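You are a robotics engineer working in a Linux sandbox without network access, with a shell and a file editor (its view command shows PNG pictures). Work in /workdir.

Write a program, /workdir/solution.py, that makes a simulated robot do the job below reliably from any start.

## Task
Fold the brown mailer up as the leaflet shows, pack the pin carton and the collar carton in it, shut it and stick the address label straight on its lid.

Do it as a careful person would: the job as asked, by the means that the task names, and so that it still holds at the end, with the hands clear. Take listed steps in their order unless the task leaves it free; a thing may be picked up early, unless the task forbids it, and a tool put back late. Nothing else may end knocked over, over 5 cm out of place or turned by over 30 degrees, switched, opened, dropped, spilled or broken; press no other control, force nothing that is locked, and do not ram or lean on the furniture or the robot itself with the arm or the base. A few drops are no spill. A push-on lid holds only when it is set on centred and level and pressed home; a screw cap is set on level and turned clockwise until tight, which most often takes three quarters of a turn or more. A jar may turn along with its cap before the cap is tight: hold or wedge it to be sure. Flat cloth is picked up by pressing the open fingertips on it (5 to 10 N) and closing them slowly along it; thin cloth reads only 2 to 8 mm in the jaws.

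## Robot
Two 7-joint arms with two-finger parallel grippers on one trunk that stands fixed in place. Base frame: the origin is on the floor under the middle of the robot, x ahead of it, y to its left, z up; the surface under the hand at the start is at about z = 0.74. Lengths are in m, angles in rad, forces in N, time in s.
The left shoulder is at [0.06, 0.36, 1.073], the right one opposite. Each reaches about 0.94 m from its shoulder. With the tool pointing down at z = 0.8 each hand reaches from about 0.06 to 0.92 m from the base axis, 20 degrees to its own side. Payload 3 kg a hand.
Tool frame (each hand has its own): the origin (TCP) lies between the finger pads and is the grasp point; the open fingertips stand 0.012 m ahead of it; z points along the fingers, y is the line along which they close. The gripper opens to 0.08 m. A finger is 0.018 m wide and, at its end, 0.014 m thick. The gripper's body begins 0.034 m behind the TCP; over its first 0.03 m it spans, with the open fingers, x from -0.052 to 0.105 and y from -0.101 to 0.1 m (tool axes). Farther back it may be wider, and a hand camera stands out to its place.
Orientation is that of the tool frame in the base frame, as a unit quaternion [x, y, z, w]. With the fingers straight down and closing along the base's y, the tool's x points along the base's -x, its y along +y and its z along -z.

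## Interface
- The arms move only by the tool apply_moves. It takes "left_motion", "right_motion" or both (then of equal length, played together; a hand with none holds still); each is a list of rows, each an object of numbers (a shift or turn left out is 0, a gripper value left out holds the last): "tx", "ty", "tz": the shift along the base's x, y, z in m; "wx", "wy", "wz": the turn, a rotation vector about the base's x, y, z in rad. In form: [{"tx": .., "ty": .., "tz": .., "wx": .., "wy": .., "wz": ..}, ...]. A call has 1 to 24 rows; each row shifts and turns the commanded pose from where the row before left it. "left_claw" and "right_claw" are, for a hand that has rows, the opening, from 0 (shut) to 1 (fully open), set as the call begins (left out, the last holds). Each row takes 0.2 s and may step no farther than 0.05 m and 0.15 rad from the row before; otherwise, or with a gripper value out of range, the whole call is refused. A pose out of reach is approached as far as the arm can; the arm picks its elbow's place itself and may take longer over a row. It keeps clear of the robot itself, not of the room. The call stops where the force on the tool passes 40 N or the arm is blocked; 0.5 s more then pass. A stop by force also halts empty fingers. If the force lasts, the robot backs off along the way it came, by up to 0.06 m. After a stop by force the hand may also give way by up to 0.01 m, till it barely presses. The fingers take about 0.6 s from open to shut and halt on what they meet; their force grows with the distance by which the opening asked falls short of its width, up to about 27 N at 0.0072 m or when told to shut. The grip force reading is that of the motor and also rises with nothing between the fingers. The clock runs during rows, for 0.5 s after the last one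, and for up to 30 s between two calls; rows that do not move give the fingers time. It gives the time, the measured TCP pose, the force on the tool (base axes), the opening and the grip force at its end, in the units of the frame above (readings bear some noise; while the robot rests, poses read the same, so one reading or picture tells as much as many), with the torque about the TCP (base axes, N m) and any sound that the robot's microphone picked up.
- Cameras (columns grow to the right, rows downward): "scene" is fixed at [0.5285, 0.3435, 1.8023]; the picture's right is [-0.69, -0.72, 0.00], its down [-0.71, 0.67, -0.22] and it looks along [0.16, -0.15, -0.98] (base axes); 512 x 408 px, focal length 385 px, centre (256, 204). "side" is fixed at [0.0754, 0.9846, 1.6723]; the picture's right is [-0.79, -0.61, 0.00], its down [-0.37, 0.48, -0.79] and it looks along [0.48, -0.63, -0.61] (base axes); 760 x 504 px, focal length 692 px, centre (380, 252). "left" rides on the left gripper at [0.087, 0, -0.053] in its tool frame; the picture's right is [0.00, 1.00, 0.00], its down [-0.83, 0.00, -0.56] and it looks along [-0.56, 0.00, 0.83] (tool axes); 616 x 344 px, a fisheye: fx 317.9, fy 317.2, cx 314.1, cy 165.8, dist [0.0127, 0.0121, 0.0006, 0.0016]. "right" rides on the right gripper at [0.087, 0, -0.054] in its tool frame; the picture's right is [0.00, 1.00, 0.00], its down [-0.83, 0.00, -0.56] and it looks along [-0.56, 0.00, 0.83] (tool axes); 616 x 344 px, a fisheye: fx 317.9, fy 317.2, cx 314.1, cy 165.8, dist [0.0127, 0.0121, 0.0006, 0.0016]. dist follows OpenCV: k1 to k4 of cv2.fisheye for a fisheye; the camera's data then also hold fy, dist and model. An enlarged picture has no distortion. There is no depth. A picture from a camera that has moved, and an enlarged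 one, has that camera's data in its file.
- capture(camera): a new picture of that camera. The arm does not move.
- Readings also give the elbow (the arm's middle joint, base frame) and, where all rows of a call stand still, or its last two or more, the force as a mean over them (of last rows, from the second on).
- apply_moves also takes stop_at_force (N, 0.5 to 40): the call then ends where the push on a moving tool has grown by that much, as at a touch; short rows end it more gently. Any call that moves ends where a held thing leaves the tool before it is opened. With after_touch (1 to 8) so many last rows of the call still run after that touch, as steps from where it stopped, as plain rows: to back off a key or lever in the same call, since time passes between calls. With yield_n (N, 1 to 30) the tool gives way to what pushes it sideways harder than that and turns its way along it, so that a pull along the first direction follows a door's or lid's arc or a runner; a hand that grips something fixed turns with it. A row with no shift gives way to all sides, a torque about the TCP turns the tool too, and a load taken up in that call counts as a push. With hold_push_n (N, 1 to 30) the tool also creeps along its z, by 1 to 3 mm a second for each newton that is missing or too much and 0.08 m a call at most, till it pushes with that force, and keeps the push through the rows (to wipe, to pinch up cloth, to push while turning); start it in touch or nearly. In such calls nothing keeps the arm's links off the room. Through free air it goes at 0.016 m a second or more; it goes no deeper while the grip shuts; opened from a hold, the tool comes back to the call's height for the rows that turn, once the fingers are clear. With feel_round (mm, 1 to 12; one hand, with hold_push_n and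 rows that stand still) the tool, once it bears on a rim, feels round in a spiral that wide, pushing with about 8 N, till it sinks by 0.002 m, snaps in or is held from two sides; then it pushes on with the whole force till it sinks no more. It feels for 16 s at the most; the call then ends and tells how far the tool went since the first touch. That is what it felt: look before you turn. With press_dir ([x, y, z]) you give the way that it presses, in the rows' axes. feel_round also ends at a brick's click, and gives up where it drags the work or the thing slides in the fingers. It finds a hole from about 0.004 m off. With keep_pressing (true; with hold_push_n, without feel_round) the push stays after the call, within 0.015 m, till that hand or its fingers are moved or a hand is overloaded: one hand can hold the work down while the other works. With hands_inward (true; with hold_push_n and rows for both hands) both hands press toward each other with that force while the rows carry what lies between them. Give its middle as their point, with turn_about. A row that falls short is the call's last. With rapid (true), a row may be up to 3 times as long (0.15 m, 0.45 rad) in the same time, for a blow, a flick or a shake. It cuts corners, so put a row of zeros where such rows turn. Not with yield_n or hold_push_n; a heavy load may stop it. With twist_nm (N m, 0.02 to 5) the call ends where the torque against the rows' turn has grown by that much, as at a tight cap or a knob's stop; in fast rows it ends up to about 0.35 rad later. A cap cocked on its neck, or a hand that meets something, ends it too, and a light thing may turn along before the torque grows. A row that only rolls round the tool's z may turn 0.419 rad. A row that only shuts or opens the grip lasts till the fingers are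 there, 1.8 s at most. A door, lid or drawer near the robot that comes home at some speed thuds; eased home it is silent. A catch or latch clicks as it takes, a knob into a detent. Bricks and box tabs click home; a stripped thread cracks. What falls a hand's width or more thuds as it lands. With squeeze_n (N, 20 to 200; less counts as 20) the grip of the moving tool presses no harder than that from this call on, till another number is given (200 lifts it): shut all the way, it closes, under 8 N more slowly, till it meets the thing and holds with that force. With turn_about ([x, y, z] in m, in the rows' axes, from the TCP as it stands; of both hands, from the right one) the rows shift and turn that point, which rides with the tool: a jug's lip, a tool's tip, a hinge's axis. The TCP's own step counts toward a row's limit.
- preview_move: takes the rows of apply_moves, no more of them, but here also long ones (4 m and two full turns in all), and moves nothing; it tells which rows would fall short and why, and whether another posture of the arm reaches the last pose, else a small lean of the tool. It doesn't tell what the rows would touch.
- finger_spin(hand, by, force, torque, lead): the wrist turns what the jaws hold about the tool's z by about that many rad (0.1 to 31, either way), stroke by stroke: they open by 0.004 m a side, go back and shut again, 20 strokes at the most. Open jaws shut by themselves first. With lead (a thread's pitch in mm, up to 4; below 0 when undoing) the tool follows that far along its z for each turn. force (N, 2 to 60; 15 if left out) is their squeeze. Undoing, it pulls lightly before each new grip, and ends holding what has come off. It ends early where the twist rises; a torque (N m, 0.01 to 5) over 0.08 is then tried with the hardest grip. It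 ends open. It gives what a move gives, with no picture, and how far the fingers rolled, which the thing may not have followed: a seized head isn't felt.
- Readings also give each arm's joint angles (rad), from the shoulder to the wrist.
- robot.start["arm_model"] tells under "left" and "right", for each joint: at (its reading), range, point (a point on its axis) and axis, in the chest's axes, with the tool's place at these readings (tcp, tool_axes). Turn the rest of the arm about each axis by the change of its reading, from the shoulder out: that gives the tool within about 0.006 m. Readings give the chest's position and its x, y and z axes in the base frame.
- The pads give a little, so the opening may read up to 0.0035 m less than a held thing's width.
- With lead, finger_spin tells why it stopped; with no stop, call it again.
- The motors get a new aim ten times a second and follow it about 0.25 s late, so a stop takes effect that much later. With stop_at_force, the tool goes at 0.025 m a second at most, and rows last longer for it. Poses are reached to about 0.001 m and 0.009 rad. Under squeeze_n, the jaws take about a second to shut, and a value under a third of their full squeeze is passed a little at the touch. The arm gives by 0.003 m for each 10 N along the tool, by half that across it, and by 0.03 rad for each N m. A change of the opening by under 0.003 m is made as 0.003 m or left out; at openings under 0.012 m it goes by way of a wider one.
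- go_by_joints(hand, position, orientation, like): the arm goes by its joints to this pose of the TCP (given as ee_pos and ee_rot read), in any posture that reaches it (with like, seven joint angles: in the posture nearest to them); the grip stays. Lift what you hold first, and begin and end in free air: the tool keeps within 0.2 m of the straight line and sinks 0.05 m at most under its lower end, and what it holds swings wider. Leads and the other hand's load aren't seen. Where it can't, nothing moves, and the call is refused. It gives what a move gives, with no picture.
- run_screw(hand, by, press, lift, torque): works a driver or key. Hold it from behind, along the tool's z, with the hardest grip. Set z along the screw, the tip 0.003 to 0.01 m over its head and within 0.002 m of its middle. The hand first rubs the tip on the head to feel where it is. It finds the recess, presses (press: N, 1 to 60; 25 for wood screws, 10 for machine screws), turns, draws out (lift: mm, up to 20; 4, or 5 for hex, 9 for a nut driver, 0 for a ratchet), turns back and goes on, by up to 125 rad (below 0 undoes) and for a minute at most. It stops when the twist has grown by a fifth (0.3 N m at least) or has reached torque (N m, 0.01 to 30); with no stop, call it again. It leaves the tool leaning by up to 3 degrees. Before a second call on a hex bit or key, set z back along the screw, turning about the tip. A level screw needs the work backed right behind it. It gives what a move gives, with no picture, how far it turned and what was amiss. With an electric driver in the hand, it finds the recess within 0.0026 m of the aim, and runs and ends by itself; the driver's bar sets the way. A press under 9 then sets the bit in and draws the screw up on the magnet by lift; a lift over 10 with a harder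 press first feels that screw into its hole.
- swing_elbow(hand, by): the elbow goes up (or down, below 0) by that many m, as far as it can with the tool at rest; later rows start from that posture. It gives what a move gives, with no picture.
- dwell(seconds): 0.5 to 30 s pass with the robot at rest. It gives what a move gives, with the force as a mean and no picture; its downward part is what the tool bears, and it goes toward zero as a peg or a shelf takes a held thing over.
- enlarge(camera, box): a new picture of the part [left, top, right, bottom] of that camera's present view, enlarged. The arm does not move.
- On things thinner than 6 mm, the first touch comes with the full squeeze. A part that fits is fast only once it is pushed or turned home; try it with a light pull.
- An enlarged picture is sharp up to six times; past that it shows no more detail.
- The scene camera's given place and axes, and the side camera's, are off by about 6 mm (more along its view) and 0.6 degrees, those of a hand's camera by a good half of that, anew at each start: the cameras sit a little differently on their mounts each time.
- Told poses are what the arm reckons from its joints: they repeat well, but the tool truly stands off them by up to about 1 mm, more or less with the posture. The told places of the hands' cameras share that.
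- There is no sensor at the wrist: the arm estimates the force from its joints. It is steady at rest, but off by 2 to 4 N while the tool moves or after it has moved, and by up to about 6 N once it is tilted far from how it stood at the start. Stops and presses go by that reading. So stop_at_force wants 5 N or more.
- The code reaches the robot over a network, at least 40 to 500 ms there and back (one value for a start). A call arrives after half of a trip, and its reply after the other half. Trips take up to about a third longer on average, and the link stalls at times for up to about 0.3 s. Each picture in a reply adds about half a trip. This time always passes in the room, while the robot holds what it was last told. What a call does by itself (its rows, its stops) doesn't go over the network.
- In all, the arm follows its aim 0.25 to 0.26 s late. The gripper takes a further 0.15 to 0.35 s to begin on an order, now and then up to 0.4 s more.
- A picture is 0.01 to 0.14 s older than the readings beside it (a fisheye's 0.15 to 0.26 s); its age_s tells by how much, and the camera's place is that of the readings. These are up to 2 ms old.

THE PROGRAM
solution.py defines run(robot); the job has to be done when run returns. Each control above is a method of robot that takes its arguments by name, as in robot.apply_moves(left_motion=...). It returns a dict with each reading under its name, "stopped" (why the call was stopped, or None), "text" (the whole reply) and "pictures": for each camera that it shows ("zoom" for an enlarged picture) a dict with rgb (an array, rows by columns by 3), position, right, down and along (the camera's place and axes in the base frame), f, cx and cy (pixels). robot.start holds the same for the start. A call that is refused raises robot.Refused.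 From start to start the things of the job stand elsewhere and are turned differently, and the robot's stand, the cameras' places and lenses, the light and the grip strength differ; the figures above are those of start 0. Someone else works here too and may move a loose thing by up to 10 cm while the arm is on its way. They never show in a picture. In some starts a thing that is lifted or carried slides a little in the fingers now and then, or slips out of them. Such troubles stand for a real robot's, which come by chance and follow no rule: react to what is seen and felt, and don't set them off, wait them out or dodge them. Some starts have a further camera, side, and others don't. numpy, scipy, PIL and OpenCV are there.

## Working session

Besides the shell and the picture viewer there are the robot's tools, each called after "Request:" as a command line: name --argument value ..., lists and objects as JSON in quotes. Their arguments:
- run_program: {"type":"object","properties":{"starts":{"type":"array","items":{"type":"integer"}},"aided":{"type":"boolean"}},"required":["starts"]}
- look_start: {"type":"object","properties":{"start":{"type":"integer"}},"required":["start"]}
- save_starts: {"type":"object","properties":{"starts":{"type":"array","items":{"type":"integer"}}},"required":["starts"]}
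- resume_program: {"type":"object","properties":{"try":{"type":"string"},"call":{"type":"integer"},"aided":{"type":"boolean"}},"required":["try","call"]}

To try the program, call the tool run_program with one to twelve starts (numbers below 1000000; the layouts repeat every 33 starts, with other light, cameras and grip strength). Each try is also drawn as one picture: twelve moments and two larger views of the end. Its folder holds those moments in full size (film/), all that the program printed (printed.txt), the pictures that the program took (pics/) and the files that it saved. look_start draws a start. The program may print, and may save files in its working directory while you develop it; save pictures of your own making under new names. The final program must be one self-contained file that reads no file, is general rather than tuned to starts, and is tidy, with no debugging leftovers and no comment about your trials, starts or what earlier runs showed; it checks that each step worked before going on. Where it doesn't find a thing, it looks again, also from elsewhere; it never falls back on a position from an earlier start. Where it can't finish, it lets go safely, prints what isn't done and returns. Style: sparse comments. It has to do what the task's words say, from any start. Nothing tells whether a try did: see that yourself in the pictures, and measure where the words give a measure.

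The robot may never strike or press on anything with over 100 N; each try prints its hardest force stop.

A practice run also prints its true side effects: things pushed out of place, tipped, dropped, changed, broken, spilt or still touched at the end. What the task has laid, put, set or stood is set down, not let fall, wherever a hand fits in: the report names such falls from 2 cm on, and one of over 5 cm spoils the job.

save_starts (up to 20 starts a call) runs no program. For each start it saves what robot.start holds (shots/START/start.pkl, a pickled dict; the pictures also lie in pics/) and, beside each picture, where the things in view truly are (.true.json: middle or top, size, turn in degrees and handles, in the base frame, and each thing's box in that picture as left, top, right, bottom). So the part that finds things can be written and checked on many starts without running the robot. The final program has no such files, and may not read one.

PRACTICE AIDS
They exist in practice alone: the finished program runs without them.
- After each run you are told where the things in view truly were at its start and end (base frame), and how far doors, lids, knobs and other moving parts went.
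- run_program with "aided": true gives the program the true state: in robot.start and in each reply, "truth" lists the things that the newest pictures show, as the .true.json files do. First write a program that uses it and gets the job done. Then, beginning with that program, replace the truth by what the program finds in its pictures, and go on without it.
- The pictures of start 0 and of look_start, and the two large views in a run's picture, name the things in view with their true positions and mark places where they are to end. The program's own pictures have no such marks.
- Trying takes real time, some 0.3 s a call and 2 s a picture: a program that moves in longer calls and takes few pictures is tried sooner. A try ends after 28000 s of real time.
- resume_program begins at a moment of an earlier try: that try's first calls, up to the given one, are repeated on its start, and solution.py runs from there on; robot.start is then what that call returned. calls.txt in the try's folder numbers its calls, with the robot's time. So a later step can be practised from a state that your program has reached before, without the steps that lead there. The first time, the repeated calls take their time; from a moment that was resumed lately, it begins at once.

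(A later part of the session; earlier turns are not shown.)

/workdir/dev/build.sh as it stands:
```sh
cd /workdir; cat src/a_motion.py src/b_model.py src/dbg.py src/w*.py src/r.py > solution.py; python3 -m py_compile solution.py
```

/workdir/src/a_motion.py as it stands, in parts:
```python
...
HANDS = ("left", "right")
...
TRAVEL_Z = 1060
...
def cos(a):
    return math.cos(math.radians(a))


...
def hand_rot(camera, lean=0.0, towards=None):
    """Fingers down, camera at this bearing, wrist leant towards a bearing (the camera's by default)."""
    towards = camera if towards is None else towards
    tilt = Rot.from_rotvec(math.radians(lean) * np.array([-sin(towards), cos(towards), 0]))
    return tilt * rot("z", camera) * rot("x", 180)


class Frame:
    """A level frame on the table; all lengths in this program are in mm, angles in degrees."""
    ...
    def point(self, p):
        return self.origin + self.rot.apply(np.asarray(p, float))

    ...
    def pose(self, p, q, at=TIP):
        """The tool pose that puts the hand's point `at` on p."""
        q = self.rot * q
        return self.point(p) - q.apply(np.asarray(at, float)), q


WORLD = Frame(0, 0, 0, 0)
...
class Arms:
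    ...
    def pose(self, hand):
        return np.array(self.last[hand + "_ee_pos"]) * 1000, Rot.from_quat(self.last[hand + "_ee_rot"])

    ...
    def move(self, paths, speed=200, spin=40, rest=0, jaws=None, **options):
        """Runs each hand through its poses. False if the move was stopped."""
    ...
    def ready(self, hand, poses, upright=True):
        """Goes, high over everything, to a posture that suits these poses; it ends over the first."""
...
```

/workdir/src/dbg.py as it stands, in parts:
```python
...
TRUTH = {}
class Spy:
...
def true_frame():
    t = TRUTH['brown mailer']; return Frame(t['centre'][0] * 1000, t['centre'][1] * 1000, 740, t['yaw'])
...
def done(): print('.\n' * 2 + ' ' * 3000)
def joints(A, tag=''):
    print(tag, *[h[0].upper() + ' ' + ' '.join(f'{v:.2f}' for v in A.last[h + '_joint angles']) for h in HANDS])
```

```bash
cd /workdir; cat dev/table.py dev/rect.py dev/tile.py dev/clear.py dev/kin.py; ls shots/0 shots/0/pics; ls runs | tail -3; nproc; free -g; python3 -c "import cv2, scipy, numpy; print(cv2.__version__, scipy.__version__, numpy.__version__)"
```

```text
import json,glob,pickle
for s in range(33):
    T={}
    for f in glob.glob(f'shots/{s}/pics/*.true.json'):
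        for t in json.load(open(f))['things']: T[t['name']]=t
    st=pickle.load(open(f'shots/{s}/start.pkl','rb'))
    print(s,list(st['pictures']), 'L',st['left_ee_pos'],'R',st['right_ee_pos'],st['chest position'])
    for n in ['brown mailer','pin carton','collar carton','label feeder','address label']:
        t=T.get(n)
        if t: print('    ',n,t['centre'],t['size'],t['yaw'])
    print('    other',[n for n in T if not n.startswith('brown mailer') and n not in ['pin carton','collar carton','label feeder','address label']])
import pickle,numpy as np,cv2
Z=pickle.load(open('runs/004_start2/zooms.pkl','rb'))
c=np.array([0.637,0.24]);a=np.radians(-171)
def rect(p,x0,x1,y0,y1,s):
    xs=np.arange(x0,x1,1/s);ys=np.arange(y1,y0,-1/s)
    X,Y=np.meshgrid(xs/1000,ys/1000)
    P=np.stack([c[0]+np.cos(a)*X-np.sin(a)*Y,c[1]+np.sin(a)*X+np.cos(a)*Y,0*X+0.743],-1)-p['position']
    z=P@p['along']
    u=p['cx']+p['f']*(P@p['right'])/z; v=p['cy']+p['f']*(P@p['down'])/z
    im=cv2.remap(p['rgb'],u.astype(np.float32),v.astype(np.float32),cv2.INTER_CUBIC)
    for x in range(-260,261,20):
        if x0<=x<x1: 
            cv2.line(im,(int((x-x0)*s),0),(int((x-x0)*s),im.shape[0]),(255,255,255),1); cv2.putText(im,str(x),(int((x-x0)*s)+2,12),0,0.4,(255,255,0))
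    for y in range(-200,300,20):
        if y0<=y<y1:
            cv2.line(im,(0,int((y1-y)*s)),(im.shape[1],int((y1-y)*s)),(255,255,255),1); cv2.putText(im,str(y),(0,int((y1-y)*s)-2),0,0.4,(255,255,0))
    return im
cv2.imwrite('dev/a.png',rect(Z['blank'],-250,250,-140,300,3)[...,::-1])
import sys,glob
from PIL import Image, ImageDraw
# usage: tile.py cols width files...
cols=int(sys.argv[1]); w=int(sys.argv[2]); fs=sys.argv[3:]
ims=[Image.open(f).convert('RGB') for f in fs]
ims=[i.resize((w,int(i.height*w/i.width)),Image.LANCZOS) for i in ims]
h=max(i.height for i in ims)
W=Image.new('RGB',(w*cols,h*((len(ims)+cols-1)//cols)))
for k,(i,f) in enumerate(zip(ims,fs)):
    ImageDraw.Draw(i).text((3,3),f.split('/')[-1][:-4],fill=(255,255,0)); W.paste(i,((k%cols)*w,(k//cols)*h))
W.save('/workdir/dev/a.png')
import sys
exec(open('/workdir/src/a_motion.py').read()); exec(open('/workdir/src/b_model.py').read())
from scipy.spatial import ConvexHull
def _fill(poly, step=2.5):
    P=np.array(poly,np.float32); out=[]
    for a,b in zip(P,np.roll(P,-1,0)):
        n=int(np.linalg.norm(b-a)/step)+1; out+=[a+(b-a)*t/n for t in range(n)]
    for x in np.arange(P[:,0].min(),P[:,0].max(),step):
        for y in np.arange(P[:,1].min(),P[:,1].max(),step):
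            if cv2.pointPolygonTest(P,(float(x),float(y)),False)>0: out.append((x,y))
    return np.c_[np.array(out),np.zeros(len(out))]
FILL={n:_fill(p[3]) for n,p in PANELS.items()}
def slab(*levels):
    return np.array([(x,y,12-b) for b,x0,x1,y0,y1 in levels for x in (x0,x1) for y in (y0,y1)],float)
def parts(w):
    h=w/2; c=[(45*cos(a),45*sin(a),12-b) for a in range(0,360,30) for b in (110,300)]
    return {'f+':slab((0,-9,9,h,h+14),(46,-10,10,h,h+26)),'f-':slab((0,-9,9,-h-14,-h),(46,-10,10,-h-26,-h)),
      'body':slab((46,-20,20,-88,88),(55,-32,32,-100,100),(110,-32,32,-100,100)),'block':slab((58,-52,-30,-18,18),(130,-52,-30,-18,18)),
      'cam':slab((63,72,97,-15,15),(80,70,105,-15,15),(92,80,100,-15,15)),'rod':slab((70,30,87,-6,6),(85,30,87,-6,6)),'wrist':np.array(c)}
def nm(n): return n if isinstance(n,str) else n[0].replace(' ','_')+'+-'[n[1]<0]
def clearance(pose,w,folds,limit=5):
    p,q=pose; out=[]; L={n:q.inv().apply(folded(n,F,folds)-p) for n,F in FILL.items()}
    for k,V in parts(w).items():
        E=ConvexHull(V).equations
        z=(q.apply(V)+p)[:,2].min()
        if z<limit: out.append((z,k,'table'))
        for n,X in L.items():
            d=(X@E[:,:3].T+E[:,3]).max(1).min()-1.5
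            if d<limit: out.append((d,k,nm(n)))
    return ' '.join(f'{k}/{n}:{d:.0f}' for d,k,n in sorted(out))
M0=Frame(0,0,0,0)
import numpy as np,pickle
from scipy.spatial.transform import Rotation as Rot
S0=pickle.load(open('/workdir/shots/18/start.pkl','rb'))
CH=np.array([0,0,1.073])
def _R(a,t):
    K=np.array([[0,-a[2],a[1]],[a[2],0,-a[0]],[-a[1],a[0],0]]); return np.eye(3)+np.sin(t)*K+(1-np.cos(t))*K@K
class Arm:
    def __init__(s,h,S=S0):
        m=S['arm_model'][h]; s.h=h
        s.q0=np.array(m['at']); s.lim=np.array(m['range']); s.P=np.array(m['point'])+CH; s.A=np.array(m['axis']); s.A/=np.linalg.norm(s.A,axis=1)[:,None]
        s.tcp=np.array(m['tcp'])+CH; s.T=np.array(m['tool_axes']).T
    def fk(s,q):
        R=np.eye(3); t=np.zeros(3); P=[];A=[]
        for i in range(7):
            p=R@s.P[i]+t; a=R@s.A[i]; P.append(p);A.append(a)
            Ri=_R(a,q[i]-s.q0[i]); R=Ri@R; t=Ri@(t-p)+p
        return R@s.tcp+t,R@s.T,np.array(P),np.array(A)
    def ik(s,p,Q,q=None,n=80,null=0.0):
        q=(s.q0 if q is None else q).copy(); Rm=Q.as_matrix()
        for it in range(n):
            x,R,P,A=s.fk(q)
            e=np.r_[p-x,0.3*Rot.from_matrix(Rm@R.T).as_rotvec()]
            if np.linalg.norm(e)<2e-4: break
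            J=np.vstack([np.cross(A,x-P).T,0.3*A.T])
            free=np.ones(7,bool)
            for _ in range(3):
                Jf=J*free; dq=Jf.T@np.linalg.solve(Jf@Jf.T+1e-4*np.eye(6),e)
                bad=((q<=s.lim[:,0]+1e-9)&(dq<0))|((q>=s.lim[:,1]-1e-9)&(dq>0))
                if not bad.any(): break
                free&=~bad
            dq*=min(1,0.3/max(1e-9,np.abs(dq).max()))
            q=np.clip(q+dq,s.lim[:,0],s.lim[:,1])
        return q,np.linalg.norm(e)
    def track(s,poses,q=None):
        q=s.q0 if q is None else q; out=[]
        for p,Q in poses:
            x,R,_,_=s.fk(q); R=Rot.from_matrix(R); w=(Q*R.inv()).as_rotvec()
            n=int(max(np.linalg.norm(p-x)/0.05,np.linalg.norm(w)/0.15))+1
            for k in range(1,n+1): q,e=s.ik(x+(p-x)*k/n,Rot.from_rotvec(w*k/n)*R,q,n=20)
            out.append((q,e))
        return out
    def margin(s,q): return np.minimum(q-s.lim[:,0],s.lim[:,1]-q)
shots/0:
pics
start.pkl

shots/0/pics:
000_left.json
000_left.png
000_left.true.json
000_right.json
000_right.png
000_right.true.json
000_scene.json
000_scene.png
000_scene.true.json
000_side.json
000_side.png
000_side.true.json
036_start8
037_start8
038_start8
2
               total        used        free      shared  buff/cache   available
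Mem:               3           0           3           0           0           3
Swap:              0           0           0
4.12.0 1.16.1 2.3.5
```

View /workdir/dev/sheet0.png

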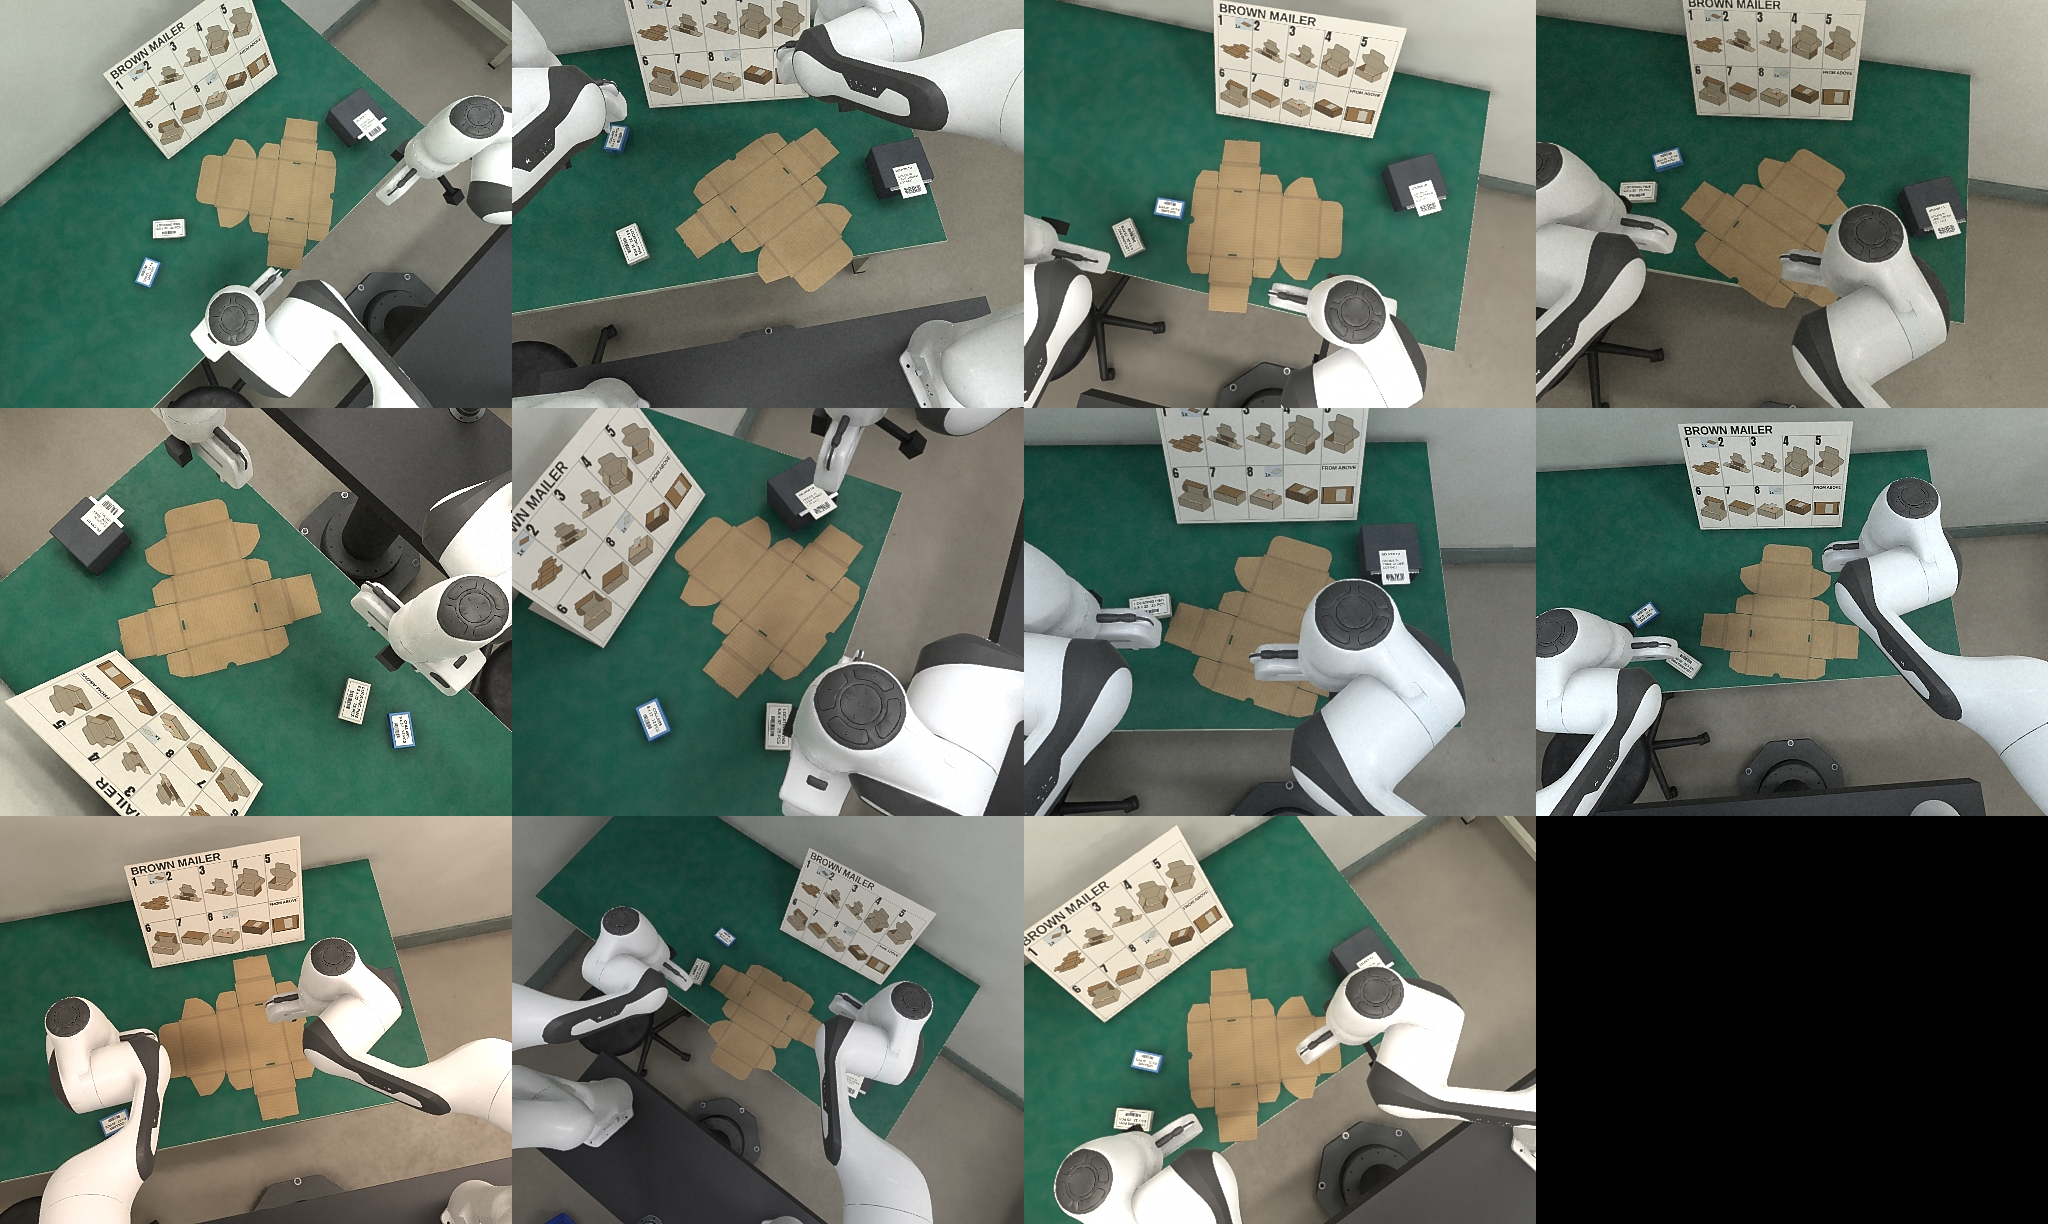

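```bash
cd /workdir; cat > dev/lay.py <<'E'
import json,glob,pickle,numpy as np
def truth(s):
    T={}
    for f in glob.glob(f'/workdir/shots/{s}/pics/*.true.json'):
        for t in json.load(open(f))['things']: T[t['name']]=t
    return T
def start(s): return pickle.load(open(f'/workdir/shots/{s}/start.pkl','rb'))
if __name__=='__main__':
  for s in range(33):
    T=truth(s); st=start(s)
    f=lambda n:('%4.0f %4.0f %4.0f'%(T[n]['centre'][0]*1e3,T[n]['centre'][1]*1e3,T[n]['yaw']) if n in T else '      ?       ')
    o=[n for n in T if not n.startswith('brown mailer') and n not in ['pin carton','collar carton','label feeder','address label']]
    c=st['pictures']['scene']
    print('%2d'%s,'|'.join(f(n) for n in ['brown mailer','pin carton','collar carton','label feeder']+o[:1]),'| cam',np.round(c['position'],2),round(c['f']),c['rgb'].shape[:2], o[1:])
E
python3 dev/lay.py; python3 -c "
import sys; sys.path.insert(0,'dev'); from lay import *
T=truth(0)
for n,t in T.items():
    if not n.startswith('brown mailer '): print(t)
st=start(0); print({k:v for k,v in st['pictures']['left'].items() if k!='rgb'}); print(st['text'][:1500])"
```

```text
 0  655   72  -52| 814  398 -130| 764  516  116| 676 -198  -97 | cam [0.53 0.34 1.8 ] 385 (408, 512) []
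 1  500  -35  119| 412  279 -164| 696  303  -18| 481 -369  -86 | cam [0.1  0.   1.75] 436 (408, 512) []
 2  637  240 -171| 539  488   40| 634  409   93|      ?        | cam [0.48 0.09 1.82] 433 (408, 512) []
 3  609  137 -115| 682  469  -78| 784  421  118|      ?        | cam [0.33 0.02 1.76] 431 (408, 512) []
 4  617  -47  149| 542  286   29| 516  395   51|      ?        | cam [0.71 0.15 1.8 ] 488 (408, 512) []
 5  599   22 -107| 521  267  110| 749  346  139| 659 -224 -124 | cam [0.49 0.39 1.69] 475 (408, 512) []
 6  513   49 -108| 611  304  -82| 604  448   35|      ?        | cam [0.28 0.02 1.73] 470 (408, 512) []
 7  582    1  -99| 525  266   53| 665  375  124| 715 -382 -100 | cam [ 0.41 -0.01  1.79] 376 (408, 512) []
 8  588   51   -1| 532  484 -138| 434  456  104| 621 -245  -90 | cam [0.2  0.15 2.14] 560 (408, 512) []
 9  630  128   94| 581  402 -166| 743  406   87| 612 -236  -79 | cam [ 0.41 -0.01  1.81] 314 (408, 512) []
10  641  169  151| 637  461   51| 741  361   44|      ?        | cam [0.47 0.14 1.84] 424 (408, 512) []
11  620  120 -124| 600  490   36| 768  419  150|      ?        | cam [ 0.43 -0.02  1.79] 422 (408, 512) []
12  508   77  -73| 564  371   -6| 746  293 -119| 653 -278  -98 | cam [0.25 0.08 1.72] 453 (408, 512) []
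13  531 -104  -22| 482  311  -90| 575  305   40| 515 -334  -50 | cam [ 0.27 -0.22  1.79] 465 (408, 512) []
14  603  239  -73| 760  581  121| 644  453  -80| 678 -194  -95 | cam [0.49 0.07 1.82] 318 (408, 512) []
15  483   77  -62| 494  377   22| 623  404  180| 677 -228  -76 | cam [ 0.25 -0.19  2.08] 560 (408, 512) []
16  489   67 -105| 475  474 -140| 687  289  -47| 527 -203  -73 | cam [ 0.33 -0.15  1.77] 422 (408, 512) []
17  762   17   79| 678  360  104| 625  223   50| 806 -329  -83 | cam [0.45 0.2  1.74] 380 (408, 512) []
18  581   -4  -91| 771  396 -111| 664  344 -103| 705 -317  -76 | cam [ 0.53 -0.05  1.81] 409 (408, 512) []
19  569   86  167| 495  419 -113| 642  264  175|      ?        | cam [0.33 0.29 1.78] 533 (408, 512) []
20  579   40 -162| 508  348  -19| 666  304  103| 634 -327  -55 | cam [ 0.66 -0.07  1.81] 370 (408, 512) []
21  561   55 -104| 636  404 -104| 757  262  137| 688 -314  -81 | cam [ 0.32 -0.21  2.11] 541 (408, 512) []
22  638  187  -35| 531  405 -151| 796  471 -180| 652 -144  -75 | cam [0.46 0.02 1.77] 520 (408, 512) []
23  517  -37 -132| 448  312 -155| 462  183  148| 678 -380 -115 | cam [ 0.25 -0.07  1.8 ] 406 (408, 512) []
24  647   74  109| 621  402  172| 479  260 -150| 640 -231  -61 | cam [0.69 0.1  1.78] 420 (408, 512) []
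25  534   -7  -75| 581  300   58| 480  336 -125|      ?        | cam [0.28 0.05 1.76] 455 (408, 512) []
26  586  -28   42| 771  272  159| 596  242   73|      ?        | cam [ 0.51 -0.02  1.79] 422 (408, 512) []
27  539 -177  -34| 460  176  136| 665  209   32| 682 -396 -101| 892   43  -91 | cam [ 0.58 -0.13  1.79] 328 (408, 512) []
28  579  -11  -34| 591  329   95| 555  467   70| 559 -253 -102 | cam [0.39 0.21 1.81] 308 (408, 512) []
29  549  140  141| 556  499  -60| 578  396 -171|      ?        | cam [0.45 0.12 1.81] 414 (408, 512) []
30  639  178  124| 568  478  -89| 938  340  -26| 688 -122  -74 | cam [0.77 0.17 1.81] 424 (408, 512) []
31  671   37  142| 644  329   32| 752  261 -151| 668 -352  -81 | cam [ 0.39 -0.02  1.79] 449 (408, 512) []
32  525  106  147| 667  398   56| 465  355  161| 734 -331  -60 | cam [ 0.26 -0.03  1.81] 404 (408, 512) []
{'name': 'brown mailer', 'centre': [0.655, 0.072, 0.741], 'size': [0.176, 0.103, 0.003], 'yaw': -52.0, 'tilt': 0, 'foot_top_z': [0.74, 0.743], 'box': [46, 101, 148, 223]}
{'name': 'pin carton', 'centre': [0.814, 0.398, 0.75], 'size': [0.086, 0.048, 0.02], 'yaw': -130.0, 'tilt': 0, 'foot_top_z': [0.74, 0.76], 'box': [288, 238, 353, 285]}
{'name': 'collar carton', 'centre': [0.764, 0.516, 0.749], 'size': [0.07, 0.044, 0.019], 'yaw': 116.0, 'tilt': 0, 'foot_top_z': [0.74, 0.759], 'box': [375, 215, 434, 260]}
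{'name': 'address label', 'centre': [0.631, -0.193, 0.815], 'size': [0.056, 0.076, 0.0], 'yaw': -97.0, 'tilt': 0, 'foot_top_z': [0.815, 0.816], 'box': [-62, 161, -30, 204]}
{'name': 'label feeder', 'centre': [0.676, -0.198, 0.777], 'size': [0.12, 0.118, 0.075], 'yaw': -97.0, 'tilt': 0, 'foot_top_z': [0.74, 0.815], 'box': [-62, 149, 23, 239]}
{'position': array([0.4358, 0.3878, 1.0425]), 'right': array([-1.9e-03,  1.0e+00,  8.0e-04]), 'down': array([0.8269, 0.0012, 0.5623]), 'along': array([ 0.5623,  0.0017, -0.8269]), 'f': 317.9, 'cx': 314.1, 'cy': 165.8, 'fy': 317.2, 'dist': array([0.0127, 0.0121, 0.0006, 0.0016]), 'model': 'fisheye', 'age_s': 0.175}
time: 0.0
left_ee_pos: [0.5226, 0.3879, 0.9889]
left_ee_rot: [-0.001, 1.0, 0.0, 0.0]
left_contact_force: [0.0, 0.0, 0.0]
left_ft_torque: [0.0, 0.0, 0.0]
left_grip_width: 0.08
left_grasp_force: 0.1
left_joint angles: [-0.082, -0.138, 0.021, 2.459, 0.005, 0.82, -0.061]
left_elbow: [0.098, 0.361, 1.397]
right_ee_pos: [0.481, -0.0653, 0.9993]
right_ee_rot: [0.0, 1.0, 0.0, 0.0]
right_contact_force: [0.0, 0.0, 0.0]
right_ft_torque: [0.0, 0.0, 0.0]
right_grip_width: 0.08
right_grasp_force: 0.1
right_joint angles: [0.534, -0.012, 0.075, 2.281, 0.002, 0.873, 0.611]
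right_elbow: [0.1241, -0.315, 1.39]
chest position: [-0.0001, 0.0002, 1.0731]
chest axes: [[1.0, 0.0004, 0.0], [-0.0004, 1.0, 0.0], [0.0, 0.0, 1.0]]
```

```bash
cd /workdir; cat > dev/maps.py <<'E'
import sys; sys.path.insert(0,'/workdir/dev'); from lay import *
import cv2
def rect(p,s=4):
    X,Y=np.meshgrid(np.arange(1200,200,-s),np.arange(900,-600,-s),indexing='ij')
    P=np.stack([X/1e3,Y/1e3,0*X+0.74],-1)-p['position']; z=P@p['along']
    u=p['cx']+p['f']*(P@p['right'])/z; v=p['cy']+p['f']*(P@p['down'])/z
    return cv2.remap(p['rgb'],u.astype(np.float32),v.astype(np.float32),cv2.INTER_LINEAR)
ims=[]
for s in range(33):
    im=rect(start(s)['pictures']['scene']).copy()
    for x in range(300,1200,100): cv2.line(im,(0,(1200-x)//4),(8 if x%500 else 20,(1200-x)//4),(255,255,0))
    for y in range(-500,900,100): cv2.line(im,((900-y)//4,0),((900-y)//4,6 if y else 20),(255,255,0))
    cv2.putText(im,str(s),(22,20),0,0.7,(255,0,0),2); ims.append(im)
ims+=[ims[0]*0]*2
cv2.imwrite('dev/a.png',np.vstack([np.hstack(ims[i:i+5]) for i in range(0,35,5)])[...,::-1])
E
python3 dev/maps.py
```

```text
(no output)
```

View /workdir/dev/a.png

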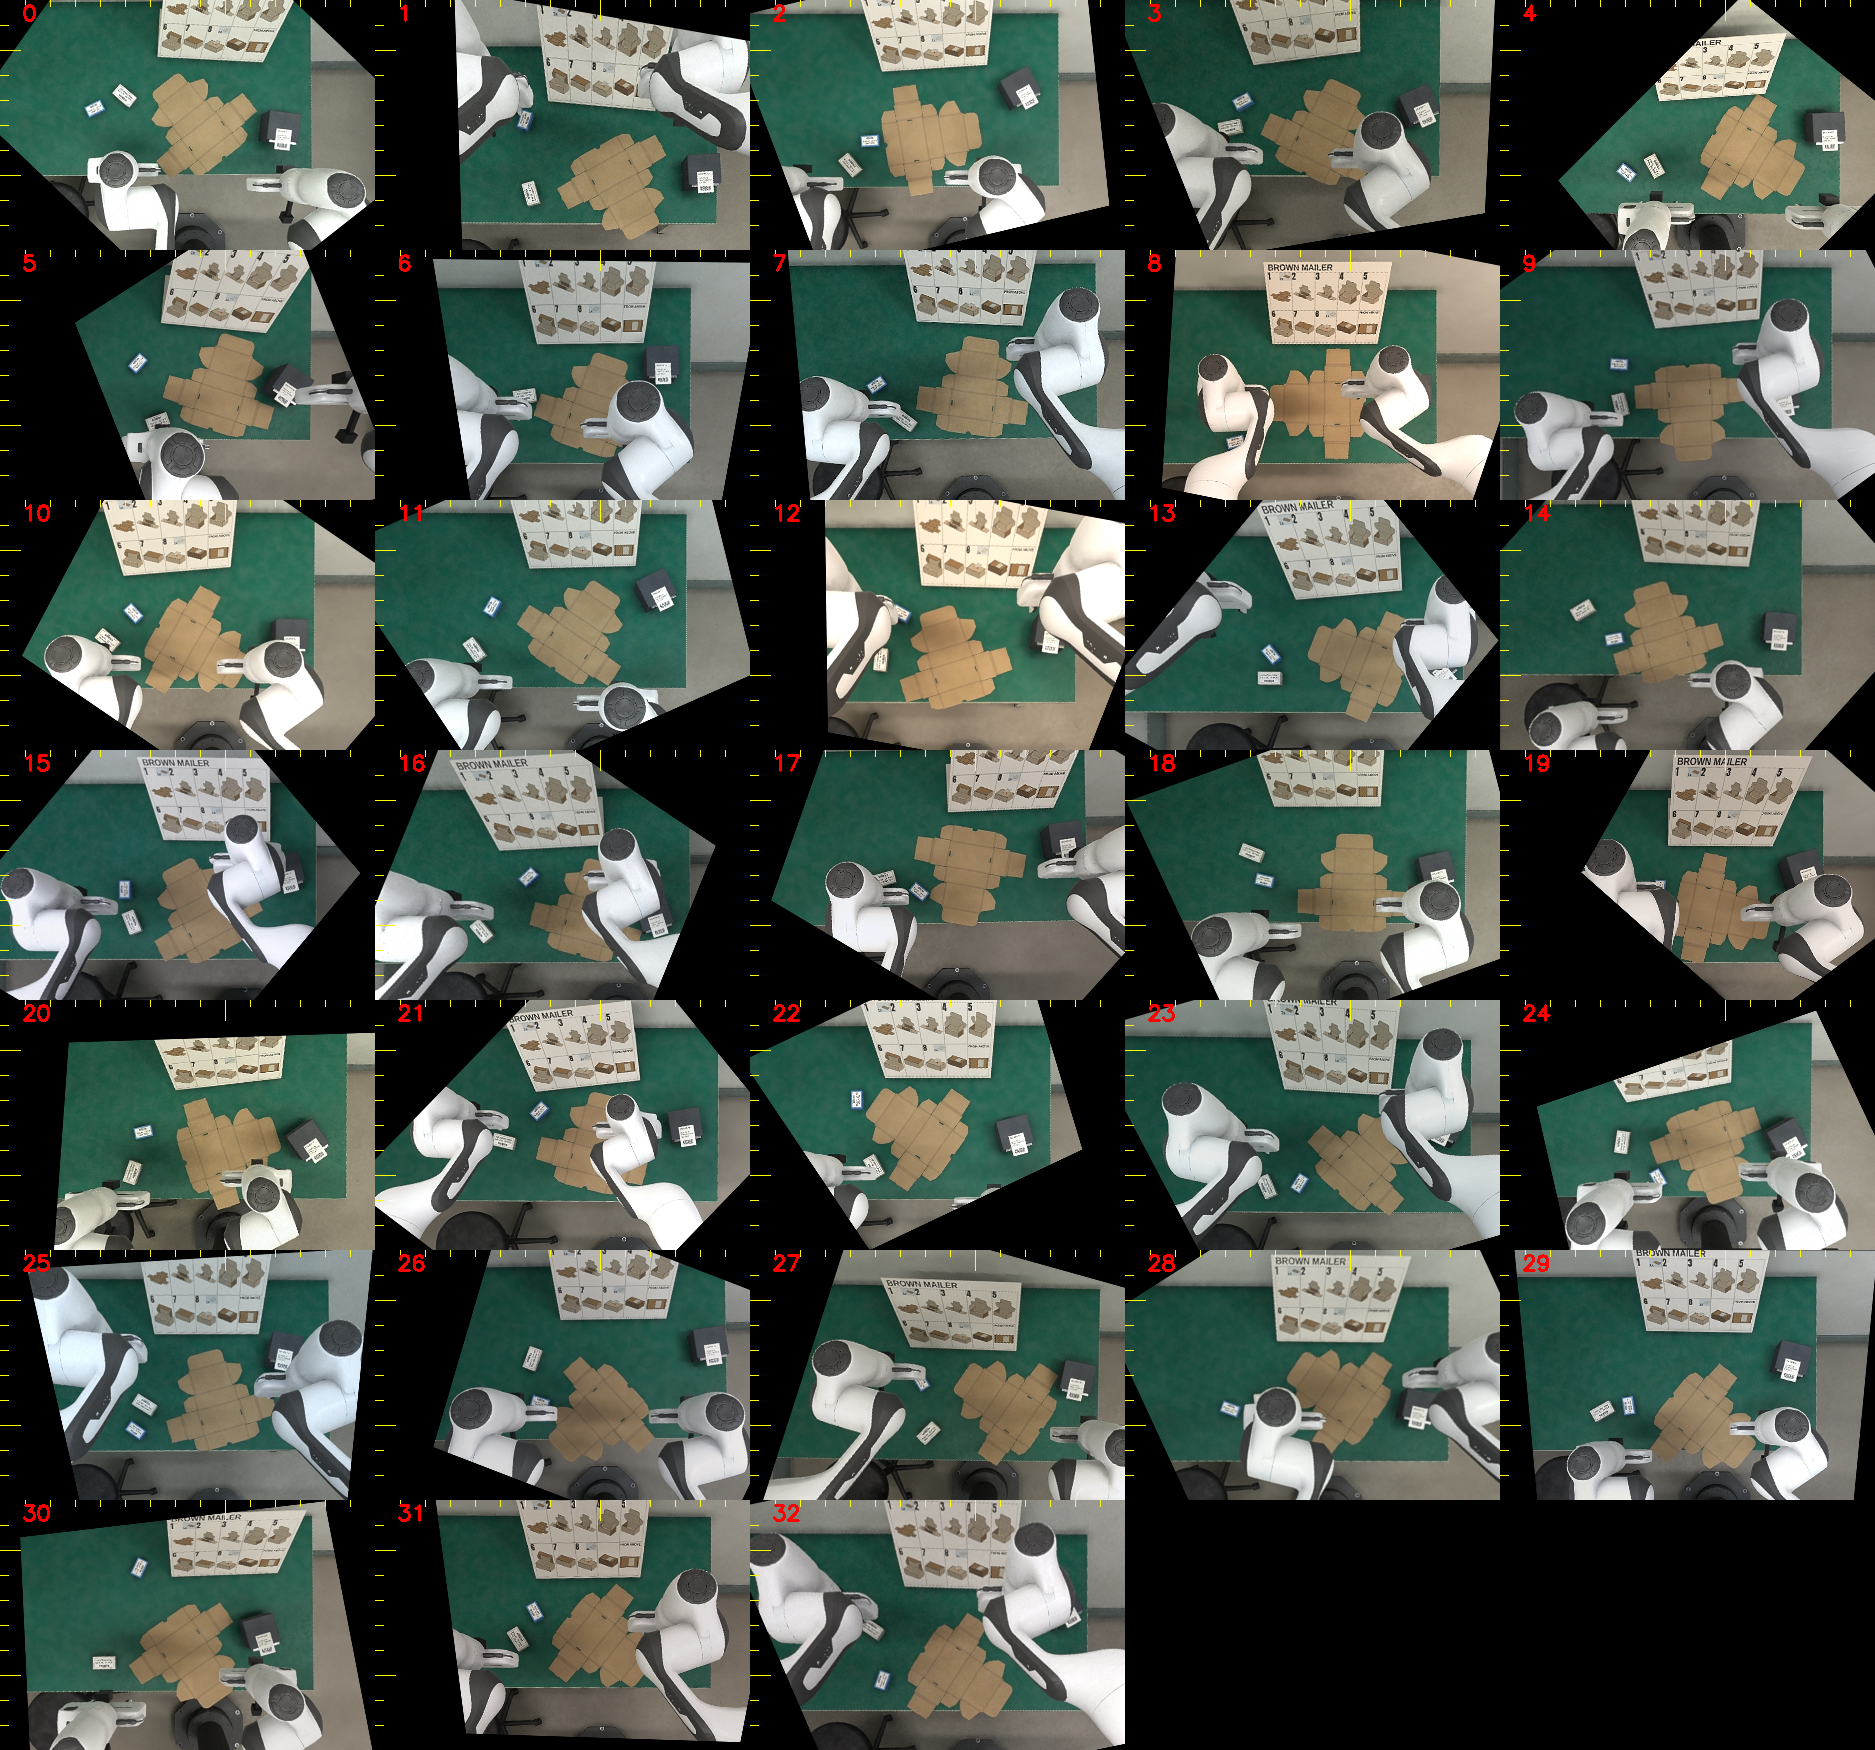

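```bash
cd /workdir; python3 dev/tile.py 3 616 shots/{0,12,8}/pics/000_left.png shots/{1,12,15}/pics/000_right.png shots/{0,12,26}/pics/000_side.png; python3 -c "
import sys; sys.path.insert(0,'dev'); from lay import *
print({truth(s)['brown mailer']['foot_top_z'][0] for s in range(33)})
print({tuple(np.round(start(s)['chest position'],3)) for s in range(33)})
print([ (round(start(s)['pictures']['left']['f']),start(s)['pictures']['left'].get('model'),start(s)['pictures']['left']['rgb'].shape[:2]) for s in range(33)])
print([ (start(s)['pictures']['scene'].get('model'),start(s)['pictures']['side'].get('model')) for s in range(3)])
import pickle
Z=pickle.load(open('runs/004_start2/zooms.pkl','rb')); print({k:v for k,v in Z['blank'].items() if k!='rgb'},Z['blank']['rgb'].shape); print({k:v for k,v in start(2)['pictures']['scene'].items() if k!='rgb'})
"
```

```text
{0.74}
{(np.float64(-0.0), np.float64(0.0), np.float64(1.073))}
[(318, 'fisheye', (344, 616)), (318, 'fisheye', (344, 616)), (318, 'fisheye', (344, 616)), (318, 'fisheye', (344, 616)), (318, 'fisheye', (344, 616)), (318, 'fisheye', (344, 616)), (318, 'fisheye', (344, 616)), (318, 'fisheye', (344, 616)), (318, 'fisheye', (344, 616)), (318, 'fisheye', (344, 616)), (318, 'fisheye', (344, 616)), (318, 'fisheye', (344, 616)), (318, 'fisheye', (344, 616)), (318, 'fisheye', (344, 616)), (318, 'fisheye', (344, 616)), (318, 'fisheye', (344, 616)), (318, 'fisheye', (344, 616)), (318, 'fisheye', (344, 616)), (318, 'fisheye', (344, 616)), (318, 'fisheye', (344, 616)), (318, 'fisheye', (344, 616)), (318, 'fisheye', (344, 616)), (318, 'fisheye', (344, 616)), (318, 'fisheye', (344, 616)), (318, 'fisheye', (344, 616)), (318, 'fisheye', (344, 616)), (318, 'fisheye', (344, 616)), (318, 'fisheye', (344, 616)), (318, 'fisheye', (344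, 616)), (318, 'fisheye', (344, 616)), (318, 'fisheye', (344, 616)), (318, 'fisheye', (344, 616)), (318, 'fisheye', (344, 616))]
[(None, None), (None, None), (None, None)]
{'position': array([0.4765, 0.0932, 1.8174]), 'right': array([ 0.2305, -0.9731,  0.    ]), 'down': array([-0.9493, -0.2249, -0.2194]), 'along': array([ 0.2135,  0.0506, -0.9756]), 'f': 929.9, 'cx': 290.4, 'cy': 158.9, 'age_s': 0.022} (408, 512, 3)
{'position': array([0.4765, 0.0932, 1.8174]), 'right': array([ 0.2305, -0.9731,  0.    ]), 'down': array([-0.9493, -0.2249, -0.2194]), 'along': array([ 0.2135,  0.0506, -0.9756]), 'f': 433.0, 'cx': 256.0, 'cy': 204.0, 'age_s': 0.035}
```

View /workdir/dev/a.png

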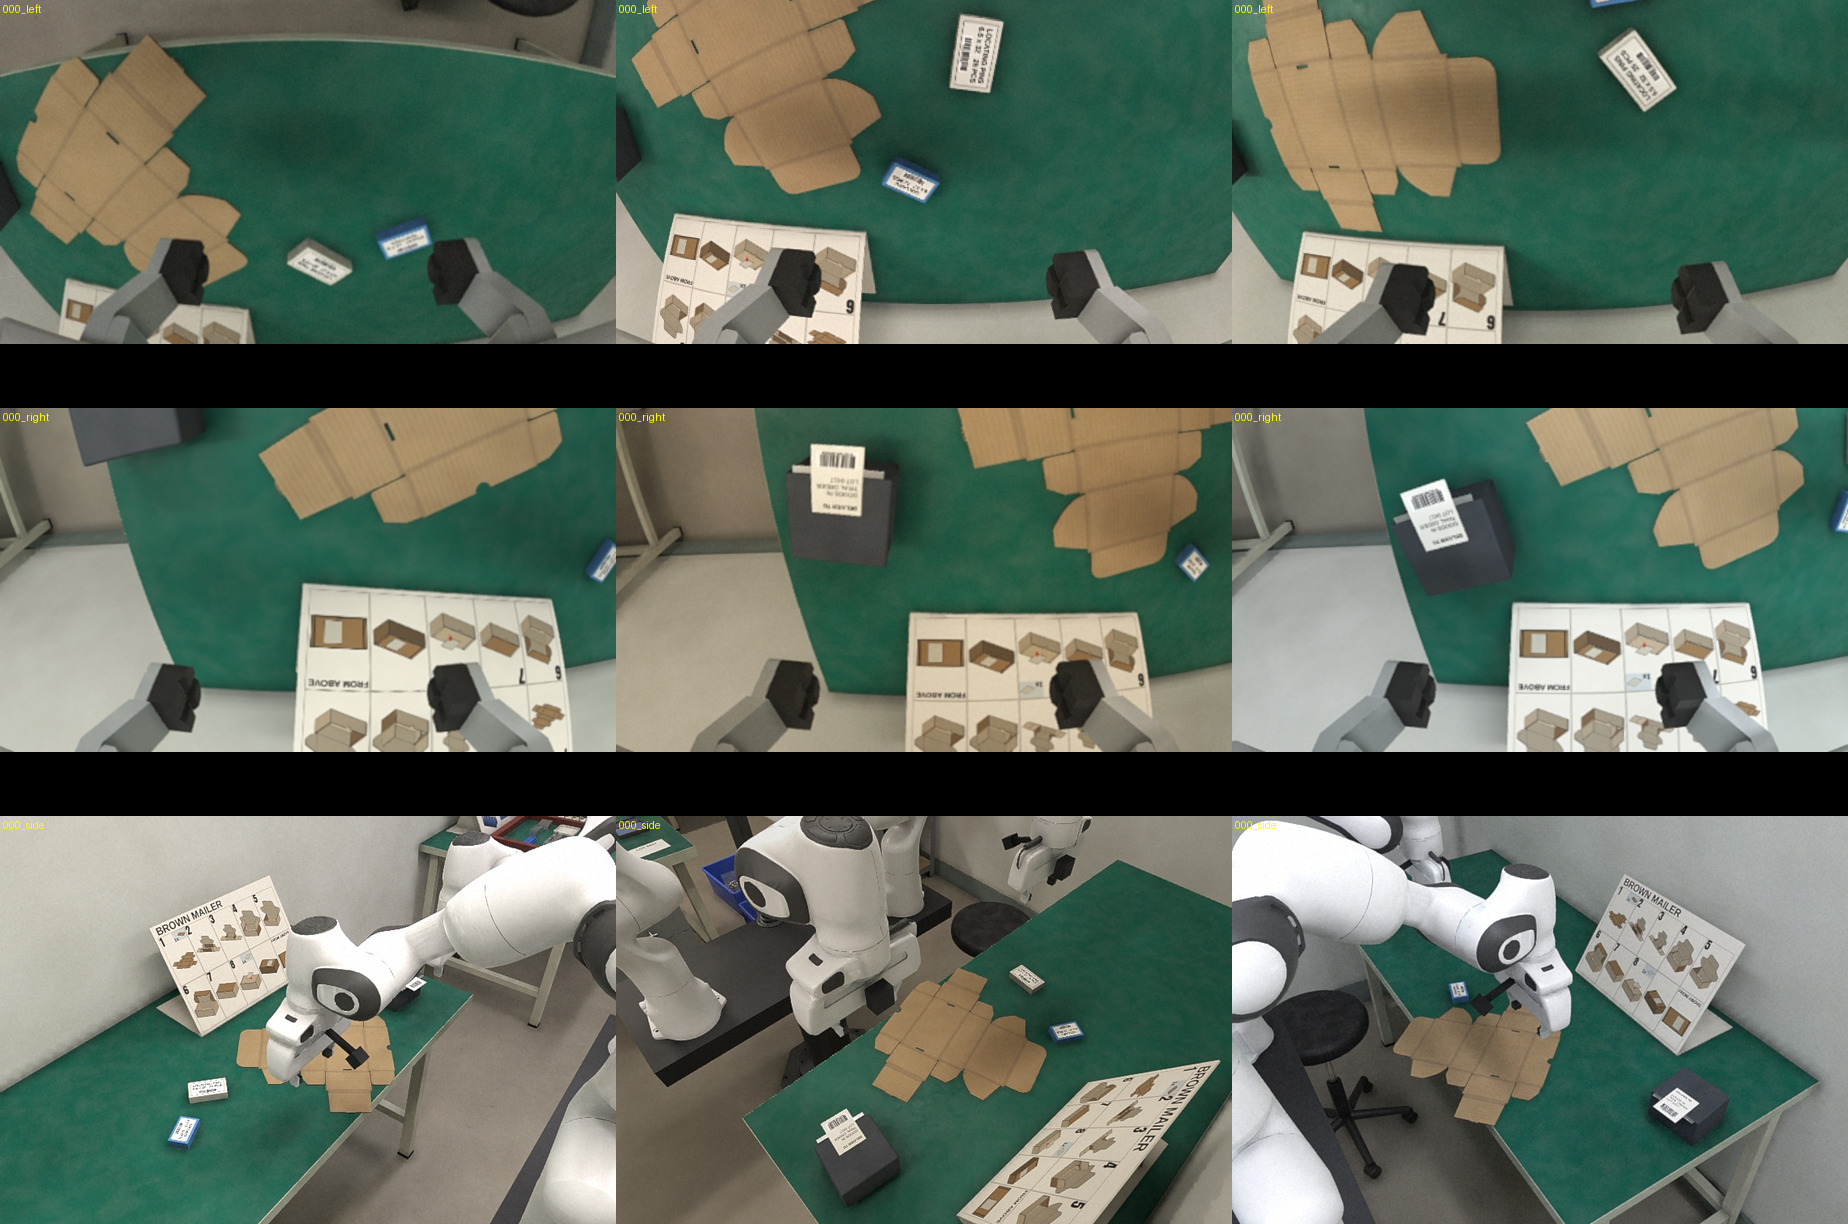

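```bash
cd /workdir; mkdir -p old; cp src/*.py old/; cat > src/r.py <<'E'


PARK = {"left": WORLD.pose([380, 600, TRAVEL_Z - 12], hand_rot(135)), "right": WORLD.pose([380, -540, TRAVEL_Z - 12], hand_rot(225))}
import pickle, time
def run(robot):
    A = Arms(Spy(robot)); D = {}
    def cap(tag, cam): D[tag, cam] = A.robot.capture(camera=cam)['pictures'][cam]
    def zm(tag, cam, pt, half):
        p = D['park', cam]; d = np.asarray(pt) / 1000 - p['position']; z = d @ p['along']
        u = p['cx'] + p['f'] * (d @ p['right']) / z; v = p['cy'] + p['f'] * (d @ p['down']) / z; h = half / 1000 * p['f'] / z
        H, W = p['rgb'].shape[:2]
        D[tag, cam] = A.robot.enlarge(camera=cam, box=[int(max(0, u - h)), int(max(0, v - h)), int(min(W, u + h)), int(min(H, v + h))])['pictures']['zoom']
    t0 = time.process_time()
    for h in HANDS: A.ready(h, [PARK[h]])
    print('cpu', time.process_time() - t0); joints(A)
    for c in robot.start['pictures']: cap('park', c)
    M = true_frame(); c = M.point([0, 50, 0])
    for cam in ('scene', 'side'):
        if cam in robot.start['pictures']: zm('zoom', cam, c, 260)
    for i, (dx, dy, b) in enumerate(((-170, 170, 180), (0, 190, 90))):
        for h, s in (('left', 1), ('right', -1)):
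            A.ready(h, [WORLD.pose([c[0] + dx, c[1] + s * dy, 1048], hand_rot(s * b))])
        for h in HANDS: cap(f'cal{i}', h)
    A.ready('right', [PARK['right']])
    for n in ('pin carton', 'collar carton'):
        t = TRUTH[n]; yaw = t['yaw'] + 180 * (cos(t['yaw'] - 150) < 0)
        C = Frame(t['centre'][0] * 1000, t['centre'][1] * 1000, 740, yaw)
        try:
            A.ready('left', [C.pose([30, 0, 90], hand_rot(0))]); A.move({'left': C.pose([30, 0, 90], hand_rot(0))}, rest=1); cap(n, 'left')
        except Failed as e: print(n, e)
    A.ready('left', [PARK['left']])
    t = TRUTH['address label']; p = WORLD.pose([t['centre'][0] * 1000 - 30, t['centre'][1] * 1000, 930], hand_rot(180))
    A.ready('right', [p]); A.move({'right': p}, rest=1); cap('label', 'right')
    D['truth'] = TRUTH
    pickle.dump(D, open('data.pkl', 'wb')); print(A.last['time'])
    done()
E
bash dev/build.sh
```

```text
(no output)
```

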